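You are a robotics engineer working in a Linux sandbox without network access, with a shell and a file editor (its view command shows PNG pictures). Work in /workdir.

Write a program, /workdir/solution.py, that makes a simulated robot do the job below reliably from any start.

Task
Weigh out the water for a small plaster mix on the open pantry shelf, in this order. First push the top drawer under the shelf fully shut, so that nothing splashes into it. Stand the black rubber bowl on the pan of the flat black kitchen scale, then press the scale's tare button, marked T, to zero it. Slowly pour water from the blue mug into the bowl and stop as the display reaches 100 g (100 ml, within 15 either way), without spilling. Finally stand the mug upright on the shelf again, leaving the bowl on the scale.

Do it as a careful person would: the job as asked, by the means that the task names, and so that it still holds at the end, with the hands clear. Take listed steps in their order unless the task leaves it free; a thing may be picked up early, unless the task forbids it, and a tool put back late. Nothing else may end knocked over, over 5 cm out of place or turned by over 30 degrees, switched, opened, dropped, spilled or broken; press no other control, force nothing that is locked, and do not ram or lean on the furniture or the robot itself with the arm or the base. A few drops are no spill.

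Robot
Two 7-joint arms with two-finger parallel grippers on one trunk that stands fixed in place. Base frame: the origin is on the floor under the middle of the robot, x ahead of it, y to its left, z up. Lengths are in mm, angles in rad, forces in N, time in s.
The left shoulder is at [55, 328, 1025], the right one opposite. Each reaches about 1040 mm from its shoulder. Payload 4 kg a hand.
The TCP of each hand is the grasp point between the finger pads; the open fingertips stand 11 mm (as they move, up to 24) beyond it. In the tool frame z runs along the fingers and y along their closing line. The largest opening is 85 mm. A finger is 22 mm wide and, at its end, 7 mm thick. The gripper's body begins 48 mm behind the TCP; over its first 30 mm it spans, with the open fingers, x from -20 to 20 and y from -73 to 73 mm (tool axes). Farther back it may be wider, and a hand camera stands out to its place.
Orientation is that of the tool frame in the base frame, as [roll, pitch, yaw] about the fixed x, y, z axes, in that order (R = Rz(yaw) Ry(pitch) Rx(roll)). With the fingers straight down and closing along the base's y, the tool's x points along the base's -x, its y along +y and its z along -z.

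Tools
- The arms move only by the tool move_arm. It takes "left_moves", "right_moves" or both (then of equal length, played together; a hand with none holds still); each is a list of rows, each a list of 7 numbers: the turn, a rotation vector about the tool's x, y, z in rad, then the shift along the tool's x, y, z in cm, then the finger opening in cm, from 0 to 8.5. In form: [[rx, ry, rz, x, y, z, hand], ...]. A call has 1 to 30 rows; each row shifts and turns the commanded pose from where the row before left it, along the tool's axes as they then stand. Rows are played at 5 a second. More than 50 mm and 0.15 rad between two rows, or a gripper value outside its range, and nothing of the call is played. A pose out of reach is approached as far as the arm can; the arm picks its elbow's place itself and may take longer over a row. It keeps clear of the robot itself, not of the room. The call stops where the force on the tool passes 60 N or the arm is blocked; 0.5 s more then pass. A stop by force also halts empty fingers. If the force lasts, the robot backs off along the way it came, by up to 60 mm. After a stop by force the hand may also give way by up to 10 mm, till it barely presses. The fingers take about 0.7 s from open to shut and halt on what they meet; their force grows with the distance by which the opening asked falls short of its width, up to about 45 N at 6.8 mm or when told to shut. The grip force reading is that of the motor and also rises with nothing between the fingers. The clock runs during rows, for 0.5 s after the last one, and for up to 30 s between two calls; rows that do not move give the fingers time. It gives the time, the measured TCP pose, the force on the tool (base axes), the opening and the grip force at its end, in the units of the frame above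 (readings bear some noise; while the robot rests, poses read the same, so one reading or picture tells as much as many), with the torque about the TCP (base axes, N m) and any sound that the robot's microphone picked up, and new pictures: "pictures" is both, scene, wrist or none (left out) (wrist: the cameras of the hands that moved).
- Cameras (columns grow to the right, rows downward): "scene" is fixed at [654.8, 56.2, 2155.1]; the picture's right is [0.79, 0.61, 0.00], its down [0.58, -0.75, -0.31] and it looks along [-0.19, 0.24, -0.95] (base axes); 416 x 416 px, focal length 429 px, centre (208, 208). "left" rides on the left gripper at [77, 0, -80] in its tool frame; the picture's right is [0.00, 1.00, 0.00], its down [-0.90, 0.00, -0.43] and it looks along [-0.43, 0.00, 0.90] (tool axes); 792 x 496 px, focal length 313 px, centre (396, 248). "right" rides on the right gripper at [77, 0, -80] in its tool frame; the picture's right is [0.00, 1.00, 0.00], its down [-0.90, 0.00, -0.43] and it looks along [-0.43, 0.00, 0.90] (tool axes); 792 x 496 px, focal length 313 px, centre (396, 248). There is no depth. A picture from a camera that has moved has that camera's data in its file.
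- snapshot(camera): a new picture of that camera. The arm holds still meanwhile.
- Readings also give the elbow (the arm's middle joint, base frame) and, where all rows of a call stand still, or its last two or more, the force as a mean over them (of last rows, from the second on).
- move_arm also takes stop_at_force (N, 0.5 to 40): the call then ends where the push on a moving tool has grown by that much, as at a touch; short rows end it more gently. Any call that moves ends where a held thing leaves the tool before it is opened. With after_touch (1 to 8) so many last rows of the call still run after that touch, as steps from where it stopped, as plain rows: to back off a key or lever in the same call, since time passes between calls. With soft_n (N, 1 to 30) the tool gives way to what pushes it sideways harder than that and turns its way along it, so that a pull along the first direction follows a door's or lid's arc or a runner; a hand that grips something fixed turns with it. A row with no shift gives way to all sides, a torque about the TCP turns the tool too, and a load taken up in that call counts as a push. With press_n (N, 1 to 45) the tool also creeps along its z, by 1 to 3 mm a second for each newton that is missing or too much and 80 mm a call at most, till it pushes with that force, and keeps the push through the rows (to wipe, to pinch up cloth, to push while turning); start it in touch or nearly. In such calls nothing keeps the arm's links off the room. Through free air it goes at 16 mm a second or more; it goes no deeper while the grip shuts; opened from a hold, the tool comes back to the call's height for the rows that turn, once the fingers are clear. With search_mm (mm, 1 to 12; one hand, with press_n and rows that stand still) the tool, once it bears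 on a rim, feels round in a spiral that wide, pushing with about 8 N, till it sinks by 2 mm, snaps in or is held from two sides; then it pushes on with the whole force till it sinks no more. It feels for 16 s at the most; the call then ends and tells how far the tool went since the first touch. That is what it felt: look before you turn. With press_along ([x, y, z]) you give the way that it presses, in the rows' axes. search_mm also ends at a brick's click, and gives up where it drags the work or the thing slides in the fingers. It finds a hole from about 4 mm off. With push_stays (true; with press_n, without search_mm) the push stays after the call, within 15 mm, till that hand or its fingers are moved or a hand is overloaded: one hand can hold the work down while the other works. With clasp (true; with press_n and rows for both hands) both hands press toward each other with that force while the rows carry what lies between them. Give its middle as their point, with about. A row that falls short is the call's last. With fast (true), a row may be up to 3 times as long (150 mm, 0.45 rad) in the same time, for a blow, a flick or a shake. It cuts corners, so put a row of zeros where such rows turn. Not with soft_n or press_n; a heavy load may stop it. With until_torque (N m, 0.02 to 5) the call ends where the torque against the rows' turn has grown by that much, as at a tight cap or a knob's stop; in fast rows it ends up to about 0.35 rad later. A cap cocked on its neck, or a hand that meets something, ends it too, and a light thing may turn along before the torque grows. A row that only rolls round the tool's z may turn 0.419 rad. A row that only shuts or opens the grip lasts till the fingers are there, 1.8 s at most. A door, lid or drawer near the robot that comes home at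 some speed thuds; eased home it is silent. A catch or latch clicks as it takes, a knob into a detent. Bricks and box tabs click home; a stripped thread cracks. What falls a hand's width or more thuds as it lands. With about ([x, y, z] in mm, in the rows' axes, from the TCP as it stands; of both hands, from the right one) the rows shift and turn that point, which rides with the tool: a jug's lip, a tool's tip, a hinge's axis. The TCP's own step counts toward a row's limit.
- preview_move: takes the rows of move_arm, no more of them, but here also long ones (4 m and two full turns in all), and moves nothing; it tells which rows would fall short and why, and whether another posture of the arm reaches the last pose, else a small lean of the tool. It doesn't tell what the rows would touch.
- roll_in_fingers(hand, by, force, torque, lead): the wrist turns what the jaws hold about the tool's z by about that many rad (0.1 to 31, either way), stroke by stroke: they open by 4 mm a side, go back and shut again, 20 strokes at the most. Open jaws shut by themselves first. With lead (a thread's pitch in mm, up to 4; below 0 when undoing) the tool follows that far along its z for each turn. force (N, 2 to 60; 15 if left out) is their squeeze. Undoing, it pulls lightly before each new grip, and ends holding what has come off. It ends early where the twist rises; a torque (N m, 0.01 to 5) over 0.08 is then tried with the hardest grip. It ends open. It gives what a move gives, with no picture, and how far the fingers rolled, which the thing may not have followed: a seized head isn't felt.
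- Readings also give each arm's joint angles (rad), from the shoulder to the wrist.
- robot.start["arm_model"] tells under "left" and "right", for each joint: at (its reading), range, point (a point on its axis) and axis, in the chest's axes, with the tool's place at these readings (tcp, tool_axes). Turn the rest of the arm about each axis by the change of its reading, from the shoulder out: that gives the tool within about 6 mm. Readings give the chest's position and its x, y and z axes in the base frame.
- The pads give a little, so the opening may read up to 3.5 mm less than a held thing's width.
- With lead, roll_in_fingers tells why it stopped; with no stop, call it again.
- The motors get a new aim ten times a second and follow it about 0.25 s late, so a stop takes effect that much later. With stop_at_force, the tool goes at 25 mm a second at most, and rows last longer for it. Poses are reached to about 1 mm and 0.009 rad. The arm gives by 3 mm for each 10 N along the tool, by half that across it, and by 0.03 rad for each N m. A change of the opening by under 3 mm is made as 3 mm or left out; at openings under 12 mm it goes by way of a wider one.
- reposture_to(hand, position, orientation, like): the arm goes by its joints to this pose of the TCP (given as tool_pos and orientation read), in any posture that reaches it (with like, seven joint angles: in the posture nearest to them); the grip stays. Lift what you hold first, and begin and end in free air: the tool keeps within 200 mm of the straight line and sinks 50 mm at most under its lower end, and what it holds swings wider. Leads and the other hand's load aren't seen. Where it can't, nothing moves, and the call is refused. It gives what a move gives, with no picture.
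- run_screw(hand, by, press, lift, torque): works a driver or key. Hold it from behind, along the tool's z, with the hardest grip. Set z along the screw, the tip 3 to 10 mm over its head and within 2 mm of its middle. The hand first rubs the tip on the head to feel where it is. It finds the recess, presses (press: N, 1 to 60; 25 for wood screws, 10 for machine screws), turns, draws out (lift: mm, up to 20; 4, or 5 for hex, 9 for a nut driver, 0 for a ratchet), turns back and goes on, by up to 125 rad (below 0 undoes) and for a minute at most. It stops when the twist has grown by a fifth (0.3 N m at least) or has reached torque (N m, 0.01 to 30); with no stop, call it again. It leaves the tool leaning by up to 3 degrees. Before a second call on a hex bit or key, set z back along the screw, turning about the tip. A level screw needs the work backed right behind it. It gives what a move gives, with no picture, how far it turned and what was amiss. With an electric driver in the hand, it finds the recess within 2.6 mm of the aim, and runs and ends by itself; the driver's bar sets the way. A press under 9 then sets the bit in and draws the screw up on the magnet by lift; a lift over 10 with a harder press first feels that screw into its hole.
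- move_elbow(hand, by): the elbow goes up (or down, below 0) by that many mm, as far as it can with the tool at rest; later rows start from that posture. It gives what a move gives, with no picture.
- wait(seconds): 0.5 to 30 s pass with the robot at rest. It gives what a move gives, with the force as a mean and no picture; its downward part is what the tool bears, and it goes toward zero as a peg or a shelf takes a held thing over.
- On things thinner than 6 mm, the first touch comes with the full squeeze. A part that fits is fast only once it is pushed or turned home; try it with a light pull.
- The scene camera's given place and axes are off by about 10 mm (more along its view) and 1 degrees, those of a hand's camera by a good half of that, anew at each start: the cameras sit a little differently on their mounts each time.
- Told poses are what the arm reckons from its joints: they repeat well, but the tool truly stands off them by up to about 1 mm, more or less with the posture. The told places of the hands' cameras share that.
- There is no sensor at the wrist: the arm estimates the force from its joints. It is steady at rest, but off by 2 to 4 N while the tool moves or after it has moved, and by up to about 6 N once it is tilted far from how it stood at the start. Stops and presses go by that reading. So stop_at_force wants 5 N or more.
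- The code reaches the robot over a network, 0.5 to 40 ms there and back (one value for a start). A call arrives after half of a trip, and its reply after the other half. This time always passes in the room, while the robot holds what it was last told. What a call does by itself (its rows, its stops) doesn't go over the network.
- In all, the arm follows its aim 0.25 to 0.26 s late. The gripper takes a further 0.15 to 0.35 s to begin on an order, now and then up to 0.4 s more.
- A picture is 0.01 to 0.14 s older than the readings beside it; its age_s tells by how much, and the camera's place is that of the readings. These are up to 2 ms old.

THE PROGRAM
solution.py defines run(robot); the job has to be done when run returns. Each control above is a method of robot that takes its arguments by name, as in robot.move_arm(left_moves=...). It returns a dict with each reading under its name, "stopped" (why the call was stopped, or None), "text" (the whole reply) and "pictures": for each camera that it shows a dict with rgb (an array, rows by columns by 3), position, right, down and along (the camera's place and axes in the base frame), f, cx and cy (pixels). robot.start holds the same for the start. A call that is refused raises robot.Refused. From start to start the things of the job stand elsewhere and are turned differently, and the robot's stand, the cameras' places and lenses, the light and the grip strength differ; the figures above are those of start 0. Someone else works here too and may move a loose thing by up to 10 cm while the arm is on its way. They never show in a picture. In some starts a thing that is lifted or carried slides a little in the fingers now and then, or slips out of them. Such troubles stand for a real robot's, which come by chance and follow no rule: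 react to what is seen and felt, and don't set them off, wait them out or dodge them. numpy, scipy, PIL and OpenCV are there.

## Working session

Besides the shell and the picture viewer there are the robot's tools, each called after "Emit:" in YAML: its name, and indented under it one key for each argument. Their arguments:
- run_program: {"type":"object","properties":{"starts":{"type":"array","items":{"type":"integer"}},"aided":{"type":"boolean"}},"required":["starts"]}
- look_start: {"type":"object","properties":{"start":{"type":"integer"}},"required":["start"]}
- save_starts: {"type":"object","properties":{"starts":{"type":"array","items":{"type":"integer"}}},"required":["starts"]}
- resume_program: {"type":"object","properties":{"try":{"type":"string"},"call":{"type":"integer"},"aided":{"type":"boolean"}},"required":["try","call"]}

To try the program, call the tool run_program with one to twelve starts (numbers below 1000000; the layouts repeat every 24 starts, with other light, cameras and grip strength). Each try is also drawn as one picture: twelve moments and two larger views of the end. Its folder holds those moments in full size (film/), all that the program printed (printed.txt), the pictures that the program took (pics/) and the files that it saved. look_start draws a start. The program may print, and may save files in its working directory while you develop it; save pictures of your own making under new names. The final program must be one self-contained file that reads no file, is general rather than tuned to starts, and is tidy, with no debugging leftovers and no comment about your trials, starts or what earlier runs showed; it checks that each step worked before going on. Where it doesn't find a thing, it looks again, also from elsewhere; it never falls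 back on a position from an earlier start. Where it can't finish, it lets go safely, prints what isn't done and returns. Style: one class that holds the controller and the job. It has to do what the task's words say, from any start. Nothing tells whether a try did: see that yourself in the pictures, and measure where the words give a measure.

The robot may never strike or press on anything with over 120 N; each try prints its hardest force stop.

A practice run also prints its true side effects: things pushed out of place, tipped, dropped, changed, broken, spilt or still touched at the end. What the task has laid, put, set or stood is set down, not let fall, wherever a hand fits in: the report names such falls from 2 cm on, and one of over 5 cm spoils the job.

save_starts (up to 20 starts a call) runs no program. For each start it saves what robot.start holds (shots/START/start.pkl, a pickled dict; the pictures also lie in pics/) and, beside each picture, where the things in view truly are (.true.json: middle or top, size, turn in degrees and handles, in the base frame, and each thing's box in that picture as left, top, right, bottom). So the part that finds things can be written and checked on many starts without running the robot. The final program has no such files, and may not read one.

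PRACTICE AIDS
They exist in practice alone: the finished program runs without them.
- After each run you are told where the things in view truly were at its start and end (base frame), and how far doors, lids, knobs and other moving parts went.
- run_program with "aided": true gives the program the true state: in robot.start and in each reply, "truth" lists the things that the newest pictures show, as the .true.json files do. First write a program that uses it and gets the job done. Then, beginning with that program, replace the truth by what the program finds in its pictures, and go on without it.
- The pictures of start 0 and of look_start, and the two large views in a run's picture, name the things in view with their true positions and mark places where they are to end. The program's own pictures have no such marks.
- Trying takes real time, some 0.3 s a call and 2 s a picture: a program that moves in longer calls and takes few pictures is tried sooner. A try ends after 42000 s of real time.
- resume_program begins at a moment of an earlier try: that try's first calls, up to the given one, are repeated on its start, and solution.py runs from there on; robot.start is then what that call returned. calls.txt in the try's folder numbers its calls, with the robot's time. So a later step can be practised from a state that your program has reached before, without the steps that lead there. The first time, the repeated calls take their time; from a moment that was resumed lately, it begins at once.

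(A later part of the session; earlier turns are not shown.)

```bash
cd /workdir; cat dev/job.py
```

```text
    # ---- Ways for the steps of the job ----

    def park_ways(self, hand):
        """Poses back toward the hand's own shoulder and out to its side."""
        side = 1 if hand == "left" else -1
        swivel, reach, height, dip = choices(np.arange(0, 100, 15) * DEG * side, (420, 500), (1250, 1330), (30 * DEG, 55 * DEG))
        shoulder = np.multiply(self.robot.start["arm_model"][hand]["point"][1], (1, 1, 0))
        ways = chain(frame(shoulder) @ about(Z, swivel) @ along(X, reach) @ along(Z, height) @ aim(0, dip))
        cost = self.hand_cost(hand, ways, WIDE, walls=50, things=40) + np.abs(np.abs(swivel) - 35 * DEG)
        return ways, cost + 3 * np.exp(-self.gap("things", place_of(ways[:, 0]), hand) / 100)

    def lookout_ways(self, hand):
        """Poses whose camera sees the whole shelf and the floor before the drawer."""
        across, out, height, veer = choices(np.arange(-300, 301, 75), (-450, -400, -350), (340, 400, 460),
                                            np.arange(-30, 31, 15) * DEG)
        eyes = self.things["bay"] @ frame(np.transpose([across, out, height])) @ aim(np.pi / 2 + veer, 58 * DEG)
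        ways = chain(eyes @ about(Y, CAMERA_DIP) @ frame(-place_of(CAMERA)))
        cost = np.abs(across + 100 * (1 if hand == "left" else -1)) / 150 + np.abs(out + 400) / 100 + np.abs(veer)
        return ways, cost + np.abs(height - 400) / 100 + self.hand_cost(hand, ways, WIDE, walls=30)

    def drawer_ways(self, hand):
        """Pushes on the drawer's top rail with shut fingers: ready, at the rail, shut."""
        bay = self.things["bay"]
        across, slant, dip, roll = choices(np.arange(-240, 241, 60), np.arange(-45, 46, 15) * DEG,
                                           np.array([5, 15, 25]) * DEG, np.array([-90, 0, 90]) * DEG)
        tool = bay @ along(X, across) @ along(Z, RAIL_MIDDLE) @ aim(np.pi / 2 + slant, dip, roll)
        tool = tool @ along(Z, -self.fingertip(0) + 2)
        inward = bay[:3, 1]
        corners = carry(tool, [(x, y, self.fingertip(0) - 1) for x in (-10, 10) for y in (-6.5, 6.5)])
        lead = corners[np.arange(len(tool)), np.argmax(corners @ inward, 1)] - place_of(bay)
        tool = along(Z, 0.7 * (RAIL_MIDDLE - lead[:, 2])) @ along(inward, -lead @ inward) @ tool
        ways = chain(*[along(inward, depth) @ tool for depth in (self.rail - 35, RAIL_SHUT + 5)])
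        cost = self.hand_cost(hand, ways, 0, drawer=None) + np.abs(across) / 300 + np.abs(slant) + 0.3 * np.abs(roll)
        return ways, cost + self.hand_cost(hand, ways[:, :1], WIDE, things=2, drawer=10)

    def approach(self, poses, grip):
        """Ways to grips at these poses: from above the things, to just before the vessel, to the grip."""
        before = poses @ along(Z, -grip.back)
        return chain(self.lifted(before @ along(Z, -45)), before, poses)

    def pinches(self, hand, name):
        """Grips on a vessel's rim, one finger inside, with their costs."""
        vessel = self.things[name]
        foot, rim, height, _ = WALLS[name]
        veer, dip, side = choices(np.arange(-60, 61, 15) * DEG, np.arange(30, 81, 10) * DEG, (-1, 1))
        lean = np.arctan((rim - foot) / height)
        poses = (vessel @ about(Z, self.bearing(hand, vessel) + veer - heading_of(vessel[:3, 0])) @ along(Y, side * rim)
                 @ along(Z, height) @ about(X, -side * lean) @ along(Z, -10) @ aim(0, dip) @ along(Z, -8))
        ways = self.approach(poses, PINCH)
        cost = self.hand_cost(hand, ways, PINCH.opening, **{name: 1.5, "handle": 4}) + self.overreach(hand, ways)
        return ways, cost + 0.3 * np.abs(veer) + np.maximum(0, 55 * DEG - dip) * 2

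    def clasps(self, hand):
        """Grips round the mug's body, with their costs."""
        mug = self.things["mug"]
        veer, dip, height = choices(np.arange(-78, 79, 6) * DEG, np.arange(10, 61, 10) * DEG, (50, 60, 70))
        poses = frame(place_of(mug)) @ along(Z, height) @ aim(self.bearing(hand, mug) + veer, dip)
        ways = self.approach(poses, CLASP)
        cost = self.hand_cost(hand, ways, WIDE, mug=1.5, handle=4, walls=6) + self.overreach(hand, ways)
        return ways, cost + 0.3 * np.abs(veer) + (height - 50) / 40

    def move_ways(self, hand, name, grip, ends, efforts):
        """Ways that take a vessel, carry it low to one of the ends and leave it there.

        Also returns their costs and their ends.
        """
        vessel = self.things[name]
        grips, cost = self.pinches(hand, name) if grip is PINCH else self.clasps(hand)
        pick, goal = np.int32(choices(np.argsort(cost)[:24], range(len(ends))))
        start, end = np.tile(vessel, (len(pick), 1, 1)), ends[goal]
        level = np.maximum(vessel[2, 3], end[:, 2, 3]) + 15
        load = chain(start, along(Z, level - vessel[2, 3]) @ start, along(Z, level - end[:, 2, 3]) @ end, end)
        tools = load @ (np.linalg.inv(vessel) @ grips[pick, -1])[:, None]
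        tools = chain(tools, self.approach(tools[:, -1], grip)[:, 1::-1])
        cost = cost[pick] + efforts[goal] + self.overreach(hand, tools)
        alive = np.isfinite(cost)
        if alive.any():
            cost[alive] += self.hand_cost(hand, tools[alive], grip.opening, **self.own(name)) / 2
            cost[alive] += self.load_cost(hand, load[alive, 1:3], name, walls=-5, scale=3) / 2
        return chain(grips[pick], tools[:, 1:]), cost, end

    def bowl_ways(self, hand):
        bowl, pan = self.things["bowl"], self.things["scale"] @ frame(PAN)
        turn = heading_of(bowl[:3, 0]) + self.bearing(hand, pan) - self.bearing(hand, bowl)
        ends = frame(place_of(pan)) @ about(Z, turn + np.arange(-45, 46, 15) * DEG)
        return self.move_ways(hand, "bowl", PINCH, ends, np.zeros(len(ends)))

    def tare_ways(self, hand):
        """Presses on the button with the lowest edge of the shut fingers: above, near, down."""
        button = frame(carry(self.things["scale"], [BUTTON])[0])
        veer, dip = choices(np.arange(-45, 46, 15) * DEG, np.arange(25, 81, 10) * DEG)
        press = button @ aim(self.bearing(hand, button) + veer, dip) @ frame((9, 0, 1 - self.fingertip(0)))
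        ways = chain(self.lifted(press @ along(Z, -40)), along(Z, 15) @ press, along(Z, -4) @ press)
        cost = self.hand_cost(hand, ways, 0, scale=None) + 0.3 * np.abs(veer) + np.abs(dip - 60 * DEG)
        return ways, cost

    def mug_ways(self, hand, grip):
        """Ways that stand the mug beside the scale with its handle slanting away from the robot."""
        mug, scale = self.things["mug"], self.things["scale"]
        across, depth, turn = choices((-260, -190, 190, 260), (-130, -40), np.arange(0, 360, 20) * DEG)
        beside = carry(np.linalg.inv(self.things["bay"]), [place_of(scale)])[0, 0]
        ends = self.things["bay"] @ along(X, np.clip(beside + across, -400, 400)) @ along(Y, depth) @ about(Z, turn)
        slant = np.abs((heading_of(ends[:, :3, 0]) - self.bearing("left", ends) + np.pi) % (2 * np.pi) - np.pi)
        effort = distance(ends, mug) / 150 + 2 * np.abs(slant - 55 * DEG)
        effort += np.linalg.norm(turn_of(np.linalg.inv(mug) @ ends), axis=1)
        effort += self.load_cost(hand, chain(ends), "mug", scale=35, walls=50)
        best = np.argsort(effort)[:60]
        return self.move_ways(hand, "mug", grip, ends[best], effort[best])

    def pour_poses(self, hold, aside, heading, tilts):
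        """The mug's poses over the bowl at each tilt, as low as it and the hand can go.

        hold is the tool in the mug's frame; the lip that pours lies aside of the tool's line, and
        the tool keeps its heading throughout. Slow water clings to the mug's side, so that side
        stays over the bowl from lip to foot. Also returns the lip's heights over the bowl's rim.
        """
        _, radius, height, _ = WALLS["mug"]
        lip = heading_of(hold[:, :3, 2]) + aside
        tilted = about(Y, tilts) @ (frame((-radius, 0, -height)) @ about(Z, -lip))[:, None]
        facing = heading[:, None] - heading_of((tilted @ hold[:, None])[..., :3, 2])
        poses = about(Z, facing) @ along(X, np.interp(tilts / DEG, *LIP_PAST_MIDDLE)) @ tilted
        hand, mug = self.hand_balls(2 * radius)[:-3], self.vessel_balls("mug")
        centres = np.concatenate([carry(poses @ hold[:, None], hand[:, :3]), carry(poses, mug[:, :3])], 2)
        radii = np.r_[hand[:, 3], mug[:, 3]]
        _, rim, depth, _ = WALLS["bowl"]
        outside = np.hypot(centres[..., 0], centres[..., 1]) - rim
        floor = 9 - np.clip(np.abs(outside) - radii - 9, 0, np.where(outside > 0, depth - 5, 14))
        rise = (floor + radii - centres[..., 2]).max(2)
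        return frame(place_of(self.things["bowl"])) @ along(Z, depth + rise) @ poses, rise

    def pour_ways(self, hand):
        """Ways that clasp the mug, bring it over the bowl and tilt it, with their costs and settings."""
        mug = self.things["mug"]
        clasps, cost = self.clasps(hand)
        ranks = np.linspace(0, 1, 16) ** 1.5 * max(0, np.isfinite(cost).sum() - 1) * 0.9
        pick, aside, veer = choices(np.argsort(cost)[np.unique(np.int32(ranks))], ASIDES, np.arange(-45, 46, 15) * DEG)
        pick = np.int32(pick)
        hold = np.linalg.inv(mug) @ clasps[pick, -1]
        free = np.cos(heading_of(hold[:, :3, 2]) + aside) < np.cos(55 * DEG)
        heading = self.bearing(hand, self.things["bowl"]) + veer
        tilts = np.array([0, 20, 40, 55, 70, 80]) * DEG
        poses, rise = self.pour_poses(hold, aside, heading, tilts)
        start = np.tile(mug, (len(pick), 1, 1))
        load = chain(start, along(Z, poses[:, 0, 2, 3] - mug[2, 3]) @ start, poses)
        tools = load @ hold[:, None]
        cost = cost[pick] + self.overreach(hand, tools) + rise[:, 3:].mean(1) / 15 + 0.3 * np.abs(veer)
        cost += np.where(free, np.maximum(0, np.abs(aside) - 30 * DEG) * 8, np.inf)
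        cost += max(0, mug[1, 3] if hand == "right" else -mug[1, 3]) / 50
        alive = np.isfinite(cost)
        if alive.any():
            cost[alive] += self.hand_cost(hand, tools[alive, 1:], 78, **self.own("mug"), bowl=4, walls=4) / 2
            cost[alive] += self.load_cost(hand, load[alive, 1:], "mug", bowl=2, walls=0) / 2
        return chain(clasps[pick], tools[:, 1:]), cost, aside, heading

    def watch_ways(self, hand, busy):
        """Poses whose camera sees the display past the balls that the other arm will sweep."""
        display = self.things["scale"] @ frame(DISPLAY)
        veer, dip, away, above = choices(np.arange(-90, 91, 15) * DEG, np.arange(30, 71, 10) * DEG,
                                             (170, 220, 280, 350, 430), (5 * DEG, 22 * DEG))
        heading = self.bearing(hand, display) + veer
        eyes = frame(place_of(display)) @ aim(heading, dip) @ along(Z, -away)
        tools = eyes @ about(Y, CAMERA_DIP - above) @ frame(-place_of(CAMERA))
        ways = chain(self.lifted(tools), tools)
        cost = self.hand_cost(hand, ways, WIDE, robot=None) + self.overreach(hand, ways)
        cost += away / np.sqrt(np.sin(dip)) / 100
        alive = np.flatnonzero(np.isfinite(cost))
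        balls = self.hand_balls(WIDE)
        spare = (ball_gap(np.float32(carry(ways[alive], balls[:, :3])), busy) - balls[:, 3]).min((1, 2)) - 35
        corners = carry(display, [(x, y, 0) for x in (-30, 0, 30) for y in (-12, 12)])
        sight = corners[:, None] + (place_of(eyes)[alive, None, None] - corners[:, None]) * np.linspace(0.05, 1, 20)[:, None]
        seen = np.minimum(ball_gap(np.float32(sight), busy), self.gap("bowl", sight, hand)).min((1, 2))
        cost[alive] += np.where((spare < 0) | (seen < 0), np.inf, 2 * np.exp(-np.abs(spare) / 25) + 2 * np.exp(-np.abs(seen) / 10))
        return ways, cost
```

```bash
cd /workdir; cat dev/seq.py; cat dev/tail.py
```

```text
    # ---- Handling things ----

    def reach(self, plan, what):
        """Brings the hand to the beginning of a plan's way."""
        if plan is None:
            raise RuntimeError(f"no way to {what}")
        self.swing(plan.hand, plan.track[0])
        self.go(plan.hand, plan.way[0])

    def park(self, hand):
        plan = self.choose(self.park_ways, [hand], keep=30)
        if plan is None:
            raise RuntimeError(f"no place to park the {hand} arm")
        self.swing(hand, plan.track[0])
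        self.parked.add(hand)

    def close_in(self, plan, ways_for, name, opening, point=(0, 0, 0), suits=None):
        """Brings the hand to just before a point on a thing, following it if it is moved meanwhile."""
        self.reach(plan, f"the {name}")
        hand = plan.hand
        self.grip(hand, opening)
        for _ in range(3):
            self.inspect(hand, name)
            plan = self.choose(ways_for, [hand], from_here=True, suits=suits)
            if plan is None:
                break
            self.go(hand, plan.way[0])
            self.exits[hand] = plan.way[:1]
            if self.feel(hand, plan.way[1], 12, step=10):
                break
            before = self.things[name]
            self.inspect(hand, name)
            shift = carry(self.things[name], [point])[0] - carry(before, [point])[0]
            if np.linalg.norm(shift) < 9 and np.linalg.norm(turn_of(np.linalg.inv(before) @ self.things[name])) < 0.2:
                plan.way[1:4] = frame(shift) @ plan.way[1:4]
                self.go(hand, plan.way[1])
                self.exits[hand] = plan.way[1::-1]
                return plan
            self.go(hand, *self.exits.pop(hand))
        raise RuntimeError(f"can't close in on the {name} from here")

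    def take(self, plan, name, grip):
        """Goes on to the plan's grip and shuts the fingers on the vessel."""
        hand, home = plan.hand, self.things[name]
        if self.feel(hand, plan.way[2], 10, step=8):
            raise RuntimeError(f"the fingers ran against the {name}")
        if not grip.least < self.grip(hand, 0) < grip.most:
            self.grip(hand, grip.opening)
            raise RuntimeError(f"the fingers missed the {name}")
        self.load = SimpleNamespace(hand=hand, name=name, grip=grip, hold=np.linalg.inv(home) @ plan.way[2], trail=[home])

    def load_pose(self):
        return self.command[self.load.hand] @ np.linalg.inv(self.load.hold)

    def move_load(self, *poses, step=12.0):
        """Takes the held vessel through poses of its own."""
        self.go(self.load.hand, *(np.array(poses) @ self.load.hold), step=step, turn=0.05)
        self.things[self.load.name] = poses[-1]

    def lift_load(self, *poses):
        """Lifts the held vessel gently and carries it on, noting the way back."""
        for pose in poses:
            self.move_load(pose, step=5.0 if len(self.load.trail) == 1 else 12.0)
            self.load.trail.append(pose)

    def gauge(self, freedom=1.0):
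        """Sees how the mug lies in the fingers now; freedom tells how far it is taken to have turned."""
        load = self.load
        tool = self.pose(load.hand)
        view = self.look(load.hand, settle=False)
        mug = tool @ np.linalg.inv(load.hold)
        mug, share = self.align(view, "mug", mug, (4, 2, 4, *np.multiply((.01, .04, .01), freedom)), tool)
        if share > 0.15:
            load.hold = np.linalg.inv(mug) @ tool

    def set_down(self, spot):
        """Lowers the held vessel till it stands, and lets go."""
        hand, name, grip = self.load.hand, self.load.name, self.load.grip
        self.move_load(along(Z, 15) @ spot)
        goal = along(Z, -30) @ spot @ self.load.hold
        for _ in range(4):
            height = self.load_pose()[2, 3]
            if not self.feel(hand, goal, 6, step=3) or self.load_pose()[2, 3] < spot[2, 3] + 4:
                break
            if height - self.load_pose()[2, 3] < 1.5:
                break
        self.things[name] = self.settled(name, self.load_pose()[None])[0]
        self.load = None
        self.exits[hand] = self.approach(self.command[hand][None], grip)[0, 1::-1]
        self.grip(hand, grip.opening)

    def put_back(self):
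        """Stands the held vessel where it was taken from."""
        load = self.load
        if self.state[load.hand + "_grip_width"] < load.grip.least:
            self.load, self.exits[load.hand] = None, ()
            return
        if load.grip is CLASP and self.tilt() > 10 * DEG:
            self.tilt_to(0.0, 2 * DEG)
        for pose in load.trail[:0:-1]:
            self.move_load(pose)
            if load.grip is CLASP:
                self.gauge()
        self.set_down(load.trail[0])

    def back_off(self, hand):
        """Leaves the way the hand came, or straight up, and opens it."""
        exits = self.exits.pop(hand, ())
        self.go(hand, *(exits if len(exits) else [self.lifted(self.command[hand])]), step=15)
        if self.opening[hand] != WIDE:
            self.grip(hand, WIDE)

    def withdraw(self):
        """Puts back whatever is held and parks both hands."""
        if self.load:
            self.put_back()
        busy = [hand for hand in HANDS if hand not in self.parked]
        for hand in busy:
            self.back_off(hand)
        for hand in busy:
            self.park(hand)

    # ---- Finding the things ----

    def look_round(self):
        """Views of the whole shelf from the hands."""
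        views = []
        for hand in HANDS:
            plan = self.choose(self.lookout_ways, [hand])
            if plan:
                self.reach(plan, "a lookout")
                views.append(self.look(hand))
                self.park(hand)
        return views

    def get_bearings(self):
        """Calibrates the hands' cameras and finds the bay roughly."""
        views = {camera: self.view(camera, picture) for camera, picture in self.state["pictures"].items()}
        bay = self.find_bay(views["scene"])
        for hand in HANDS:
            self.calibrate(views[hand])
        for hand in HANDS:
            self.go(hand, self.lifted(self.command[hand], 50))
            if bay is None:
                self.go(hand, along(Z, 150) @ self.command[hand] @ about(Y, -35 * DEG))
                bay = self.find_bay(self.look(hand))
        if bay is None:
            raise RuntimeError("the pantry shelf is not to be seen")
        self.things["bay"] = upright(bay)

    def measure_bay(self):
        """Places the bay exactly, and sees how far the drawer may stand out."""
        views = self.look_round()
        bays = [bay for bay in map(self.find_bay, views) if bay is not None]
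        if not bays:
            raise RuntimeError("the hands don't see the pantry shelf")
        self.things["bay"], self.wall_doubt = upright(np.mean(bays, 0)), 0.0
        views.append(self.look("scene"))
        bay = self.find_bay(views[-1])
        if bay is not None:
            self.remount(views[-1], bay, self.things["bay"])
        for view in views:
            self.bound_drawer(view)

    def survey(self):
        """Finds the loose things from the fixed camera, and from the hands those that don't show there."""
        view = self.look("scene")
        missing = [name for name in LOOSE if not self.locate(view, name, 0.2 if name == "mug" else 0.4, np.inf)]
        for view in self.look_round() if missing else ():
            missing = [name for name in missing if not self.locate(view, name, 0.4, np.inf)]
        if missing:
            raise RuntimeError("not to be found: " + ", ".join(missing))

    # ---- The steps of the job ----

    def shut_drawer(self):
        plan = self.choose(self.drawer_ways)
        self.reach(plan, "the drawer")
        hand, (ready, home), inward = plan.hand, plan.way, self.things["bay"][:3, 1]
        self.grip(hand, 0)
        self.exits[hand] = [ready]
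        for force in (12, 12, 20, 20, 30, 40, 40, 40):
            stopped = self.feel(hand, along(inward, 30) @ home, force, step=5)
            short = (place_of(home) - place_of(self.pose(hand))) @ inward
            if not stopped:
                raise RuntimeError("the fingers missed the drawer")
            if short < 20 and ("click" in self.state["text"] or force == 40):
                self.shut, self.rail = True, RAIL_SHUT
                return
        raise RuntimeError("the drawer does not go in")

    def bowl_on_pan(self):
        return distance(self.things["bowl"], self.things["scale"] @ frame(PAN)) < 18

    def place_bowl(self):
        plan = self.close_in(self.choose(self.bowl_ways), self.bowl_ways, "bowl", PINCH.opening)
        if self.bowl_on_pan():
            return
        self.take(plan, "bowl", PINCH)
        self.tared = self.grams > 0
        self.lift_load(*(plan.way[3:5] @ np.linalg.inv(self.load.hold)))
        self.locate(self.look(plan.hand), "scale")
        self.set_down(frame(carry(self.things["scale"], [PAN])[0], turn_of(plan.settings[0])))
        self.back_off(plan.hand)
        self.inspect(plan.hand, "bowl")

    def tare(self):
        plan = self.close_in(self.choose(self.tare_ways), self.tare_ways, "scale", 0, BUTTON)
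        if not self.bowl_on_pan():
            return
        for force in (8, 14, 22, 40):
            self.feel(plan.hand, along(Z, -0.3 * force) @ plan.way[2], force, step=2)
            clicked = "click" in self.state["text"]
            self.go(plan.hand, plan.way[1])
            if clicked:
                break
        self.back_off(plan.hand)
        grams = self.read(self.inspect(plan.hand, "scale"))
        self.tared = clicked if grams is None else grams == 0
        if not self.tared:
            raise RuntimeError("the scale is not zeroed")

    def plan_watch(self, plan):
        """A plan for the free hand to see the display all through a pour, or None."""
        mugs = fill(plan.way[None, 3:])[0, ::2] @ np.linalg.inv(plan.way[2]) @ self.things["mug"]
        middles = carry(mugs, [(0, 0, 25), (0, 0, 70), (55, 0, 55)]).reshape(-1, 3)
        busy = np.vstack([self.body_balls(plan.hand, plan.track[len(plan.track) // 4::3]),
                          np.column_stack([middles, np.tile([48, 48, 30], len(mugs))])])
        return self.choose(partial(self.watch_ways, busy=busy), [self.other(plan.hand)], keep=40)

    def plan_pour(self):
        return self.choose(self.pour_ways, suits=self.plan_watch)

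    def eases_pouring(self, plan):
        """Whether the mug can be poured from once a plan has moved it."""
        mug, self.things["mug"] = self.things["mug"], plan.settings[0]
        pour = self.plan_pour()
        self.things["mug"] = mug
        return pour is not None

    def shift_mug(self):
        """Stands the mug elsewhere, turned so that it can be taken for pouring."""
        for grip in (CLASP, PINCH):
            ways_for = partial(self.mug_ways, grip=grip)
            plan = self.choose(ways_for)
            if plan:
                break
        plan = self.close_in(plan, ways_for, "mug", grip.opening, suits=self.eases_pouring)
        self.take(plan, "mug", grip)
        self.lift_load(*(plan.way[3:5] @ np.linalg.inv(self.load.hold)))
        self.set_down(plan.settings[0])

    def weigh(self, eye):
        for _ in range(3):
            grams = self.read(self.look(eye, settle=False))
            if grams is not None:
                return grams
        raise RuntimeError("the display can't be read")

    def tilt(self):
        return np.arccos(min(1, self.load_pose()[2, 2]))

    def tilt_to(self, tilt, pace):
        """Tilts the mug over the bowl, by at most this angle in each row."""
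        load = self.load
        tilts = np.linspace(self.tilt(), tilt, int(abs(tilt - self.tilt()) / pace) + 2)[1:]
        self.move_load(*self.pour_poses(load.hold[None], load.aside, load.heading[None], tilts)[0][0])

    def trickle(self, eye):
        """Tilts the mug step by step, each step worth fewer grams, till the display reaches the mark."""
        while self.grams < STOP_GRAMS:
            tilt = self.tilt()
            self.dry = tilt > 95 * DEG
            if self.dry:
                raise RuntimeError("the mug has run dry")
            grams_per_rad = min((WALLS["mug"][1] - WALLS["mug"][3]) ** 3 * np.pi / 1000 / np.cos(tilt) ** 2, 370)
            more = np.clip(0.45 * (STOP_GRAMS + 2 - self.grams), 5, 17) / grams_per_rad
            self.gauge(freedom=0)
            self.tilt_to(tilt + more, more / 3.5)
            self.grams = max(self.grams, self.weigh(eye))

    def pour(self):
        plan = self.plan_pour()
        if plan is None:
            return self.shift_mug()
        plan = self.close_in(plan, self.pour_ways, "mug", WIDE, suits=self.plan_watch)
        self.take(plan, "mug", CLASP)
        self.load.aside, self.load.heading = plan.settings
        watch = self.plan_watch(plan)
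        self.reach(watch, "watch the display")
        eye = watch.hand
        self.go(eye, watch.way[1])
        self.exits[eye] = watch.way[:1]
        grams = self.read(self.inspect(eye, "scale"))
        if grams is None or not self.bowl_on_pan():
            raise RuntimeError("the scale is not ready for pouring")
        if grams and not self.grams:
            self.tared = False
            raise RuntimeError("the scale is not zeroed")
        self.grams = grams
        if self.grams < ENOUGH_GRAMS:
            self.lift_load(along(Z, 15) @ plan.way[3] @ np.linalg.inv(self.load.hold))
            self.gauge()
            self.lift_load(along(Z, 15) @ plan.way[4] @ np.linalg.inv(plan.way[2]) @ self.load.trail[0])
            self.gauge()
            self.tilt_to(12 * DEG, 2 * DEG)
        while self.grams < ENOUGH_GRAMS:
            self.trickle(eye)
            self.tilt_to(self.tilt() - 14 * DEG, 2 * DEG)
            self.state = self.robot.wait(seconds=2)
            self.grams = self.weigh(eye)
        self.poured = True

    def undone(self):
        """The steps that remain, in their order."""
        placed = "bowl" in self.things and "scale" in self.things and self.bowl_on_pan()
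        steps = [(self.shut, "shut the drawer", self.shut_drawer), (placed, "stand the bowl on the scale", self.place_bowl),
                 (self.tared, "tare the scale", self.tare), (self.poured, "pour 100 g of water", self.pour)]
        return {what: step for done, what, step in steps if not done}

    def attempt(self, *actions):
        """Does the actions in turn. Tells whether all went well."""
        try:
            for action in actions:
                action()
        except (RuntimeError, self.robot.Refused) as error:
            print("setback:", error)
            self.setbacks += 1
            return False
        return True

    def run(self):
        if self.attempt(self.get_bearings):
            for _ in range(ROUNDS):
                if self.wall_doubt and not self.attempt(self.withdraw, self.measure_bay):
                    continue
                if self.attempt(self.withdraw, self.survey):
                    steps = list(self.undone().values())
                    if not steps or self.dry:
                        break
                    self.attempt(steps[0])
            self.attempt(self.withdraw)
        for what in self.undone():
            print("not done:", what)
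        print(f"the display last showed {self.grams} g")


def run(robot):
    WaterWeigher(robot).run()


# ======== DEV ========
import time as _t, pickle as _p, traceback as _tb
np.set_printoptions(precision=1, suppress=True, linewidth=220)
_T0 = _t.time(); _TRUTH = {}; _N = [0]; _W = WaterWeigher
def _log(w, *a): print(f"[{_t.time()-_T0:5.0f}|{w.state['time']:5.1f}]", *a, flush=True)
def _true(): 
    try: return _things(_TRUTH, frame)
    except Exception: return {}
def _err(w, name):
    T = _true()
    if name not in T or name not in w.things: return ''
    d = place_of(w.things[name]) - place_of(T[name]); y = np.degrees((heading_of(w.things[name][:3, 0]) - heading_of(T[name][:3, 0]) + np.pi) % (2 * np.pi) - np.pi)
    if 'bay' in T: d = d @ T['bay'][:3, :3]
    return f'err {d}' + (f' {y:.1f}deg' if name != 'bowl' else '')
def _rel(w, pose): return (np.linalg.inv(w.things['bay']) @ pose)[:3, 3] if 'bay' in w.things else pose[:3, 3]
def _wrap(name, after=None, before=None):
    f = getattr(_W, name)
    def g(self, *a, **k):
        if before: before(self, *a, **k)
        r = f(self, *a, **k)
        if after: after(self, r, *a, **k)
        return r
    setattr(_W, name, g)
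class _Tap:
    def __init__(s, r): s.r = r; s.start = r.start; s.Refused = r.Refused; s.note(r.start)
    def note(s, r):
        for t in r.get('truth') or []: _TRUTH[t['name']] = t
        return r
    def __getattr__(s, n): return lambda **k: s.note(getattr(s.r, n)(**k))
def _view(w, v, camera, picture):
    _N[0] += 1; v.n = _N[0]
    st = {k: x for k, x in w.state.items() if k not in ('pictures', 'truth')}
    pic = dict(picture); pic['rgb'] = cv2.imencode('.png', np.ascontiguousarray(picture['rgb']))[1]
    _p.dump(dict(camera=camera, picture=pic, state=st, things=dict(w.things), mount=dict(w.mount), truth=dict(_TRUTH), load=w.load and {k: x for k, x in vars(w.load).items()}, rail=w.rail, model=w.robot.start['arm_model']), open(f'view{v.n:03d}.pkl', 'wb'))
_wrap('view', _view)
_S = {}
_wrap('search', lambda w, r, v, name, poses: _S.__setitem__(name, _S.get(name, ()) + (round(float(r[1]), 2),)))
_wrap('align', lambda w, r, v, name, *a, **k: _S.__setitem__({'rim': 'bowl'}.get(name, name) + 'q', round(float(r[1]), 2)))
_wrap('locate', lambda w, r, v, name, *a: (lambda t: (r or not a or a[0] != 0.6) and _log(w, t, _rel(w, w.things[name]) if r else '', _err(w, name) if r else ''))(f'  v{v.n} {v.camera} {name} {r} {_S.pop(name, None)} q{_S.pop(name + "q", None)}'))
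def _fb(w, r, v):
    T = _true(); d = None
    if r is not None and 'bay' in T: d = np.linalg.inv(T['bay']) @ r; d = np.r_[d[:3, 3], np.degrees(turn_of(d))]
    _log(w, f'  v{v.n} {v.camera} bay', _S.pop('bay', None), _S.pop('bayq', None), d)
_wrap('find_bay', _fb)
_wrap('bound_drawer', lambda w, r, v: w.shut or _log(w, f'  v{v.n} rail', w.rail))
_wrap('inspect', lambda w, r, *a: _log(w, '  bay', _S.pop('bayq', None), _err(w, 'bay')))
_wrap('calibrate', lambda w, r, v: _log(w, '  mount', v.camera, place_of(w.mount[v.camera]), np.degrees(turn_of(w.mount[v.camera])), _S.pop('padsq', None)))
_wrap('read', lambda w, r, v: _log(w, f'  v{v.n} READ', r, _S.pop('display', None), f'tilt {np.degrees(w.tilt()):.1f}' if w.load else ''))
def _feel(w, r, hand, goal, force, step=4):
    s = w.state; _log(w, '  feel', hand, force, r, _rel(w, w.pose(hand)), 'to go', np.linalg.norm(place_of(goal) - place_of(w.pose(hand))).round(1), 'F', s[hand + '_ft_force'], [l for l in s['text'].split('\n') if 'heard' in l])
_wrap('feel', _feel)
_wrap('grip', lambda w, r, hand, o: o or _log(w, '  grip', hand, r, w.state[hand + '_grip_force']))
def _choose(w, r, f, *a, **k):
    f = getattr(f, 'func', f)
    if f.__name__ == 'park_ways' or (r is None and f.__name__ == 'watch_ways'): return
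    if r is None: return _log(w, 'PLAN', f.__name__, None)
    T = r.way[min(2, len(r.way) - 1)]; z = T[:3, 2]
    _log(w, 'PLAN', f.__name__, r.hand, f'{r.cost:.1f}', _rel(w, T), f"veer {np.degrees((heading_of(z) - w.bearing(r.hand, T) + np.pi) % (2 * np.pi) - np.pi):.0f} dip {np.degrees(np.arcsin(-z[2])):.0f}", [round(np.degrees(s)) for s in r.settings if np.ndim(s) == 0])
_wrap('choose', _choose)
def _gauge(w, r, freedom=1):
    d = _S['hold'] @ np.linalg.inv(w.load.hold); e = ''
    if 'mug' in _TRUTH:
        m = w.pose(w.load.hand) @ np.linalg.inv(w.load.hold); e = carry(m, [(19, 0, 47.5)])[0] - _TRUTH['mug']['centre'], _TRUTH['mug']['tilt'], round(np.degrees(np.arccos(min(1, m[2, 2]))), 1)
    _log(w, f'  v{_N[0]} gauge', _S.pop('mugq', None), place_of(d), np.degrees(turn_of(d)), 'w', w.state[w.load.hand + '_grip_width'], e)
_wrap('gauge', _gauge, lambda w, freedom=1: _S.__setitem__('hold', w.load.hold))
for _n in ('shut_drawer', 'place_bowl', 'tare', 'pour', 'put_back', 'survey', 'measure_bay'):
    _wrap(_n, None, lambda w, n=_n: _log(w, '==', n))
def _play(w, r, hand, steps, **k):
    h = [l for l in w.state['text'].split('\n') if 'heard' in l]
    if h and not k: _log(w, '  HEARD', h)
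_wrap('play', _play)
def run(robot):
    w = _W(_Tap(robot))
    #HOOK
    w.run(); _log(w, 'END', 'setbacks', w.setbacks)
def _nopour(w):
    def stop(eye):
        w.weigh(eye); w.poured = True; raise RuntimeError('dev stop')
    w.trickle = stop
```

```bash
cd /workdir; ls runs | tail -40; ls runs/013_start9 | head -20; head -60 runs/013_start9/printed.txt; head -60 runs/013_start9/calls.txt | cut -c1-260
```

```text
003_start2
004_start2
005_start2
006_start2
007_start2
008_start2
009_start2
010_start2
011_start2
012_start0
012_start15
012_start3
013_start0
013_start1
013_start10
013_start11
013_start13
013_start23
013_start4
013_start5
013_start6
013_start7
013_start8
013_start9
calls.txt
film
film.png
pics
printed.txt
solution.py
view001.pkl
view002.pkl
view003.pkl
view004.pkl
view005.pkl
view006.pkl
view007.pkl
view008.pkl
view009.pkl
view010.pkl
view011.pkl
view012.pkl
view013.pkl
view014.pkl
[    0|  0.0]   v1 scene bay (0.91,) 0.91 [ -1.9  12.7 -14.2   0.3  -0.1  -0.3]
[    1|  0.0]   mount left [2.8 2.6 5.8] [ 0.3 -0.4 -0.5] 0.9
[    1|  0.0]   mount right [-1.7 -9.4 -4.5] [0.1 0.5 0.3] 0.79
[   37| 25.8] == measure_bay
[   37| 25.8] PLAN lookout_ways left 0.6 [ -75.  -373.9  292.1] veer 30 dip 33 []
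[   56| 38.8] PLAN lookout_ways right 0.6 [  75.  -373.9  292.1] veer -38 dip 33 []
[   77| 54.5]   v4 left bay (0.8,) 0.74 [5.4 7.4 0.  0.  0.  0.4]
[   77| 54.5]   v5 right bay (0.83,) 0.79 [ 2.1  2.7  0.   0.   0.  -0. ]
[   78| 54.5]   v6 scene bay (0.89,) 0.89 [ -1.2  13.  -14.9   0.3   0.1  -0.2]
[   78| 54.5]   v4 rail -353.0
[   78| 54.5]   v5 rail -349.0
[   78| 54.5]   v6 rail -333.0
[   78| 54.5] == survey
[   79| 54.5]   v7 scene mug True (0.47,) q0.59 [ 10.8 -33.4   0. ] err [3.8 3.2 0. ] 0.1deg
[   80| 54.5]   v7 scene scale True (1.0,) q0.86 [193.  -83.2   0. ] err [4.8 5.4 0. ] -0.5deg
[   80| 54.5]   v7 scene bowl True (1.0,) q0.8 [ 378.3 -173.6    0. ] err [5.4 4.5 0. ]
[   80| 54.5] == shut_drawer
[   80| 54.5] PLAN drawer_ways right 1.2 [ -60.  -244.8  -76.9] veer -39 dip 25 []
setback: stopped (right hand): the force on the tool passed its limit at 83 N (the readings are from after the stop); the commanded pose is now the measured one
[   89| 61.2] == survey
[   90| 61.2]   v8 scene mug True (0.51, 0.5) q0.59 [ 10.8 -33.4   0. ] err [3.8 3.2 0. ] 0.1deg
[   90| 61.2]   v8 scene scale True (1.0, 1.0) q0.85 [193.  -83.2   0. ] err [4.8 5.4 0. ] -0.5deg
[   91| 61.2]   v8 scene bowl True (1.0, 1.0) q0.83 [ 378.3 -173.6    0. ] err [5.4 4.5 0. ]
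[   91| 61.2] == shut_drawer
[   91| 61.2] PLAN drawer_ways right 1.3 [ -60.  -244.8  -76.9] veer -39 dip 25 []
setback: stopped (right hand): the arm was blocked (hand on something outside); the commanded pose is now the measured one
[  101| 70.2] == survey
[  103| 70.2]   v9 scene mug True (0.5, 0.5) q0.6 [ 10.8 -33.4   0. ] err [3.8 3.2 0. ] 0.1deg
[  103| 70.2]   v9 scene scale True (1.0, 1.0) q0.85 [193.  -83.2   0. ] err [4.8 5.4 0. ] -0.5deg
[  103| 70.2]   v9 scene bowl True (1.0, 1.0) q0.76 [ 378.3 -173.6    0. ] err [5.4 4.5 0. ]
[  103| 70.2] == shut_drawer
[  104| 70.2] PLAN drawer_ways right 1.4 [ -60.  -244.5  -81. ] veer -39 dip 15 []
[  123| 86.8]   grip right 0.0 23.0
[  138| 93.2]   feel right 12 True [ -58.3 -257.4  -80.7] to go 42.9 F [-0.9, 0.4, 1.3] ['heard: click']
[  151|104.8] == survey
[  152|104.8]   v10 scene mug True (0.52, 0.52) q0.65 [ 10.8 -33.4   0. ] err [3.8 3.2 0. ] 0.1deg
[  153|104.8]   v10 scene scale True (1.0, 1.0) q0.86 [193.  -83.2   0. ] err [4.8 5.4 0. ] -0.5deg
[  153|104.8]   v10 scene bowl True (1.0, 1.0) q0.78 [ 378.3 -173.6    0. ] err [5.4 4.5 0. ]
[  153|104.8] == place_bowl
[  153|104.8] PLAN bowl_ways right 2.3 [ 425.8 -209.    57. ] veer -11 dip 59 []
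[  173|120.5]   v11 right scale True (0.87, 0.88) q0.57 [190.3 -87.2   0. ] err [2.2 1.4 0. ] 0.2deg
[  173|120.5]   v11 right bowl True (0.89, 0.89) q0.89 [ 375.7 -177.9    0. ] err [2.8 0.3 0. ]
[  173|120.5]   bay 0.11 err [3.7 5.  0. ] 0.2deg
[  173|120.5] PLAN bowl_ways right 1.6 [ 423.3 -213.1   57. ] veer -11 dip 59 []
[  178|124.8]   feel right 12 False [ 416.  -234.9   95. ] to go 0.6 F [-0.9, 1.6, 1.6] []
[  180|125.8]   v12 right bowl True (0.81, 0.8) q0.75 [ 376. -178.    0.] err [3.2 0.2 0. ]
[  180|125.8]   bay 0.1 err [3.7 5.  0. ] 0.2deg
[  184|129.3]   feel right 10 False [ 424.8 -213.6   56.1] to go 1.5 F [-0.7, 1.3, 2.6] []
[  186|130.6]   grip right 5.6 26.1
[  199|138.0]   v13 right scale True (0.25, 0.21) q0.17 [189.7 -88.    0. ] err [1.5 0.6 0. ] -0.1deg
[  205|140.9]   feel right 6 True [ 238.1 -104.5   75. ] to go 30.0 F [-0.8, 2.1, 3.3] []
[  213|146.8]   v14 right mug True (0.77, 0.76) q0.54 [  5.9 -35.7   0. ] err [-1.2  0.8  0. ] -0.5deg
[  213|146.8]   v14 right scale True (0.73, 0.73) q0.6 [189.8 -87.1   0. ] err [1.7 1.6 0. ] -0.0deg
[  214|146.8]   v14 right bowl True (0.89, 0.9) q0.42 [191.9 -67.   18. ] err [1.7 3.7 0. ]
[  214|146.8]   bay 0.17 err [3.7 5.  0. ] 0.2deg
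[  223|157.1] == survey
[  225|157.1]   v15 scene mug True (0.53, 0.54) q0.55 [  5.9 -35.7   0. ] err [-1.2  0.8  0. ] -0.5deg
[  226|157.1]   v15 scene scale True (1.0, 1.0) q0.81 [189.8 -87.1   0. ] err [1.7 1.6 0. ] -0.0deg
[  226|157.1]   v15 scene bowl True (0.68, 0.64) q0.31 [191.9 -67.   18. ] err [1.7 3.7 0. ]
[  226|157.1] == tare
1 2.1 s move_arm
2 3.4 s move_arm
3 4.1 s move_arm
4 4.8 s move_arm
5 7.5 s reposture_to
6 9.8 s reposture_to
7 12.5 s reposture_to
8 15.1 s reposture_to
9 17.8 s reposture_to
10 20.7 s reposture_to
11 23.2 s reposture_to
12 25.8 s reposture_to
13 27.6 s reposture_to
14 29.9 s reposture_to
15 32.4 s reposture_to
16 33.1 s move_arm
17 34.1 s wait
18 34.1 s snapshot
19 36.8 s reposture_to
20 38.8 s reposture_to
21 41.5 s reposture_to
22 43.5 s reposture_to
23 45.4 s reposture_to
24 46.1 s move_arm
25 47.1 s wait
26 47.1 s snapshot
27 48.9 s reposture_to
28 50.7 s reposture_to
29 52.6 s reposture_to
30 54.5 s reposture_to
31 54.7 s snapshot
32 54.8 s snapshot
33 58.1 s reposture_to
34 58.9 s move_arm
35 60.1 s reposture_to
36 61.2 s reposture_to
37 61.2 s snapshot
38 65.1 s reposture_to
39 65.8 s move_arm
40 68.3 s reposture_to
41 70.2 s reposture_to
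42 70.2 s snapshot
43 74.7 s reposture_to
44 77.4 s reposture_to
45 79.8 s reposture_to
46 82.2 s reposture_to
47 84.6 s reposture_to
48 85.3 s move_arm
49 86.8 s move_arm
50 93.2 s move_arm
51 95.9 s move_arm
52 97.6 s move_arm
53 100.4 s reposture_to
54 102.6 s reposture_to
55 104.8 s reposture_to
56 104.8 s snapshot
57 109.2 s reposture_to
58 111.6 s reposture_to
59 114.4 s reposture_to
60 117.3 s reposture_to
```

View /workdir/runs/013_start9/film.png

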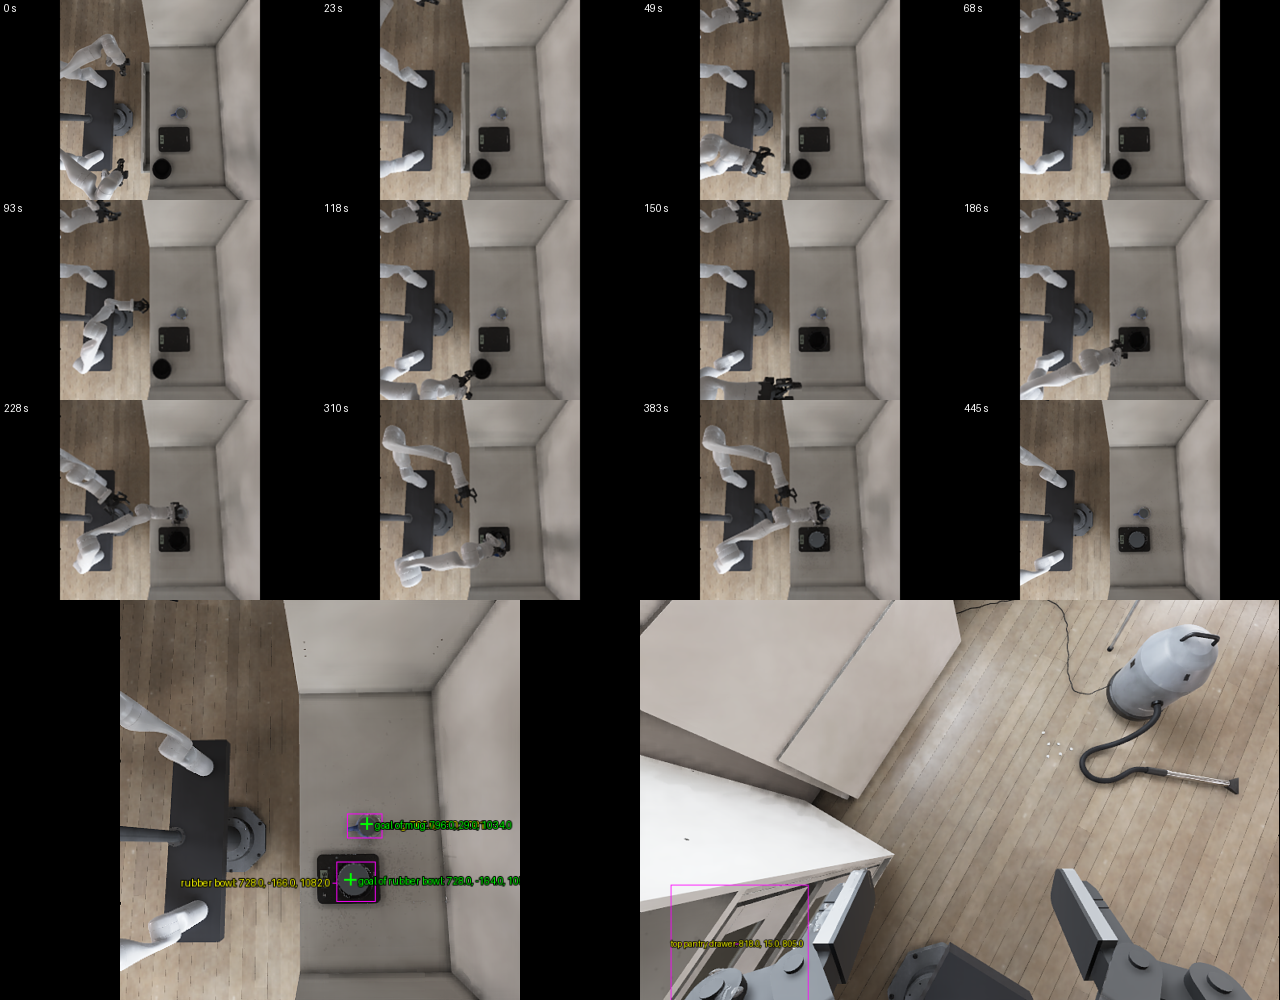

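```bash
cd /workdir; ls runs/013_start9/film runs/013_start9/pics | head -60; cat dev/vv.py; cat dev/build.py; cat dev/dry.py | head -120
```

```text
runs/013_start9/film:
00_0s.png
01_23s.png
02_49s.png
03_68s.png
04_93s.png
05_118s.png
06_150s.png
07_186s.png
08_228s.png
09_310s.png
10_383s.png
11_445s.png

runs/013_start9/pics:
000_left.json
000_left.png
000_right.json
000_right.png
000_scene.json
000_scene.png
023_left.json
023_left.png
033_right.json
033_right.png
040_scene.json
040_scene.png
041_scene.json
041_scene.png
047_scene.json
047_scene.png
053_scene.json
053_scene.png
071_scene.json
071_scene.png
081_right.json
081_right.png
086_right.json
086_right.png
094_right.json
094_right.png
102_right.json
102_right.png
109_scene.json
109_scene.png
117_right.json
117_right.png
122_right.json
122_right.png
130_right.json
130_right.png
134_scene.json
134_scene.png
142_right.json
142_right.png
146_right.json
146_right.png
156_left.json
156_left.png
170_scene.json
exec(open('/workdir/dev/v0.py').read())
import glob
from PIL import Image, ImageDraw
class F2:
    def __init__(s,d): s.start=dict(d['state']); s.start['arm_model']=d['model']
def load(run,n):
    f=f'/workdir/runs/{run}/view{n:03d}.pkl'; return loadf(f)
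def loadf(f):
    d=pickle.load(open(f,'rb')); p=d['picture']; p['rgb']=cv2.imdecode(p['rgb'],1)
    w=WaterWeigher(F2(d)); w.things=dict(d['things']); w.mount=dict(d['mount']); w.rail=d['rail']; w.wall_doubt=0
    if d['load']: w.load=SimpleNamespace(**d['load'])
    v=w.view(d['camera'],p); v.rgb=p['rgb']; v.T=lay.things(d['truth'],frame); v.truth=d['truth']; v.f_=f
    return w,v
def bright(rgb,g=0.55): return (255*(rgb/255.)**g).astype(np.uint8)
def label(im,t):
    im=Image.fromarray(im); ImageDraw.Draw(im).text((4,4),t,fill=(255,255,0)); return im
if __name__=='__main__' and len(sys.argv)>3 and sys.argv[0].endswith('vv.py'):
    ims=[]; cols=int(sys.argv[1]); sc=float(sys.argv[2]); mask=None
    for a in sys.argv[3:]:
        if a[0]=='-': mask=a[1:]; continue
        run,ns=a.split(':')
        for n in ns.split(','):
            w,v=load(run,int(n))
            ims.append(label(draw(w,v,bright(v.rgb,.7),[(k,p) for k,p in v.T.items() if k!='bay'] if mask else [],1,mask),f'{run}:{n}'))
    mont(ims,cols,sc,'/workdir/dev/m.png')
import sys
# usage: build.py final | dev [hook code]
src=''.join(open(f'/workdir/dev/{n}.py').read() for n in ('core','see','job','seq'))
if sys.argv[1]=='dev':
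    lay=open('/workdir/dev/lay.py').read(); lay=lay[lay.index('def things'):].replace('def things','def _things')
    src+=open('/workdir/dev/tail.py').read().replace('#HOOK','\n    '.join(sys.argv[2:]))+lay
compile(src,'solution.py','exec')
open('/workdir/solution.py','w').write(src); print(len(src.splitlines()),'lines')
# kinematic dry run with true poses: dry.py [-v] [-m] starts
exec(open('/workdir/dev/v0.py').read())
V='-v' in sys.argv; MOVE='-m' in sys.argv; FAR='-f' in sys.argv
class Refused(Exception): pass
class Sim:
    Refused=Refused
    def __init__(s,i):
        s.start=pickle.load(open(f'/workdir/shots/{i}/start.pkl','rb')); s.st=dict(s.start); s.T=lay.things(lay.truth(i),frame); s.held=None; s.g=0; s.tare=0; s.calls=0; s.minw=999; s.minr=999
        s.k=WaterWeigher(s); s.cmd={h:s.k.pose(h) for h in HANDS}; s.k.things=s.T; s.k.wall_doubt=0; s.k.rail=-325
        s.onset=np.random.default_rng(i).uniform(30,62)
        s.moved=not MOVE; s.rng=np.random.default_rng(i+int(time.time()))
    def put(s,h,T,q):
        s.st=dict(s.st); s.st[h+'_tool_pos']=T[:3,3]; s.st[h+'_orientation']=Rotation.from_matrix(T[:3,:3]).as_euler('xyz'); s.st[h+'_joint angles']=q; s.cmd[h]=T; s.k.state=s.st
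        if s.held and s.held[0]==h: s.T[s.held[1]]=T@s.held[2]
        c,r=s.k.arm_balls(s.k.forward(h,np.array(q)[None])[1]); b=s.k.hand_balls(s.st[h+'_grip_width']); c=np.vstack([c[0],carry(T,b[:,:3])]); r=np.r_[r,b[:,3]]
        s.minw=min(s.minw,(s.k.gap('walls',np.float32(c),h)-r).min()); g=(s.k.gap('robot',np.float32(c),h)-r).min()
        if g<min(s.minr,10):
            import inspect; s.where=h+str([f.function for f in inspect.stack()][2:7])
        s.minr=min(s.minr,g)
    def reposture_to(s,hand,position,orientation,like):
        s.calls+=1; s.put(hand,frame(position,Rotation.from_euler('xyz',orientation).as_rotvec()),like); s.st.update(stopped=None,text='',time=s.st['time']+2.5); return s.st
    def wait(s,seconds): s.st=dict(s.st); s.st['time']+=seconds; return s.st
    def move_arm(s,left_moves=None,right_moves=None,stop_at_force=None):
        s.calls+=1; h='left' if left_moves else 'right'; rows=np.array(left_moves or right_moves); stop=None; text=''
        assert len(rows)<=30 and np.linalg.norm(rows[:,:3],axis=1).max()<=.15 and np.linalg.norm(rows[:,3:6],axis=1).max()<=5
        for r in rows:
            T=s.cmd[h]@frame(r[3:6]*10,r[:3]); q,miss,_=s.k.solve(h,np.array(s.st[h+'_joint angles'])[None],T[None],4)
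            if miss[0]>8: text='out of reach'; break
            s.put(h,T,q[0]); s.st['time']+=.2
            if stop_at_force:
                tip=carry(T,[(x,y,s.k.fingertip(0)) for x in(-10,10) for y in (-6,6)]); l=carry(np.linalg.inv(s.T['bay']),tip)
                if l[:,2].max()<-40 and l[:,1].max()>RAIL_SHUT: stop=text='click'; s.k.rail=RAIL_SHUT
                if s.held and s.T[s.held[1]][2,3]<s.k.settled(s.held[1],s.T[s.held[1]][None])[0][2,3]+1: stop=text='touch'
                if not s.held and s.st[h+'_grip_width']==0 and np.abs(tip-carry(s.T['scale'],[BUTTON])).max(1).min()<9 and tip[:,2].min()<1054: stop=text='click'; s.tare=60
                if stop: break
        w=rows[-1,6]*10
        if w>0: s.held=None if s.held and s.held[0]==h else s.held
        elif not s.held and s.st[h+'_grip_width']>0:
            for n,rad,wd in (('mug',0,78.4),('mug',37.5,3.),('bowl',57,5.6)):
                l=carry(np.linalg.inv(s.T[n]),[place_of(s.cmd[h])])[0]
                if abs(np.hypot(*l[:2])-rad)<8 and l[2]<90: s.held=(h,n,np.linalg.inv(s.cmd[h])@s.T[n],wd)
        s.st=dict(s.st); s.st[h+'_grip_width']=s.held[3] if s.held and s.held[0]==h else w
        tilt=np.degrees(np.arccos(min(1,s.T['mug'][2,2]))); s.g=max(s.g,int((tilt-s.onset)*5.5))
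        s.st.update(stopped=stop,text=text); s.st['time']+=.5; return s.st
class W(WaterWeigher):
    def view(s,c,p): return SimpleNamespace(camera=c)
    def look(s,c,settle=True): return SimpleNamespace(camera=c)
    def calibrate(s,v): pass
    def remount(s,*a): pass
    def find_bay(s,v): return s.robot.T['bay']@(frame(np.r_[s.random.normal(size=2)*12,0]) if 'bay' not in s.things else np.eye(4))
    def bound_drawer(s,v): s.rail=max(s.rail,-340)
    def locate(s,v,n,*a):
        r=s.robot
        if not r.moved and s.tared and v.camera!='scene' and n=='mug' and s.step=='pour':
            r.moved=True
            for _ in range(100):
                a=r.rng.uniform(0,7); T=frame(r.rng.uniform(40,100)*np.array([np.cos(a),np.sin(a),0]))@r.T['mug']; l=carry(np.linalg.inv(r.T['bay']),[place_of(T)])[0]
                if -444<l[0] and -200<l[1]<180 and s.gap('scale',np.float32(carry(T,[(0,0,5),(60,0,5)])),'left').min()>55: r.T['mug']=T; s.log.append(f'moved {l[:2].round()}'); break
        s.things[n]=s.settled(n,r.T[n][None])[0] if not (s.load and s.load.name==n) else r.T[n]; return True
    def align(s,v,n,p,*a,**k): return p,1
    def read(s,v): return s.robot.g+60-s.robot.tare
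    depth=0
    def choose(s,f,*a,**k):
        n=getattr(f,'func',f).__name__[:4]+('P' if getattr(f,'keywords',{}).get('grip') is PINCH else '')
        if n not in('look','park','watc'): s.step=n
        t=time.time(); s.depth+=1; p=super().choose(f,*a,**k); s.depth-=1
        if not s.depth and n not in ('park','look'): s.log.append(f"{n}:"+(f'{p.hand[0]}{p.cost:.1f}' if p else 'NONE')+(f'({time.time()-t:.0f}s)' if time.time()-t>4 else ''))
        return p
for i in [int(a) for a in sys.argv[1:] if a[0]!='-']:
    r=Sim(i); w=W(r); w.log=[]; t0=time.time(); print('=====',i); w.run()
    print(' '.join(w.log),f"| setbacks {w.setbacks} calls {r.calls} t {r.st['time']:.0f} wall {r.minw:.0f} robot {r.minr:.0f} cpu {time.time()-t0:.0f}",r.__dict__.get('where',''),flush=True)
```

```bash
cd /workdir; cat > solution.py <<'EOF'
def run(robot):
    print(robot.start["text"])
    for c in ("scene","right","left"):
        robot.snapshot(camera=c)
EOF
```

```text
(no output)
```

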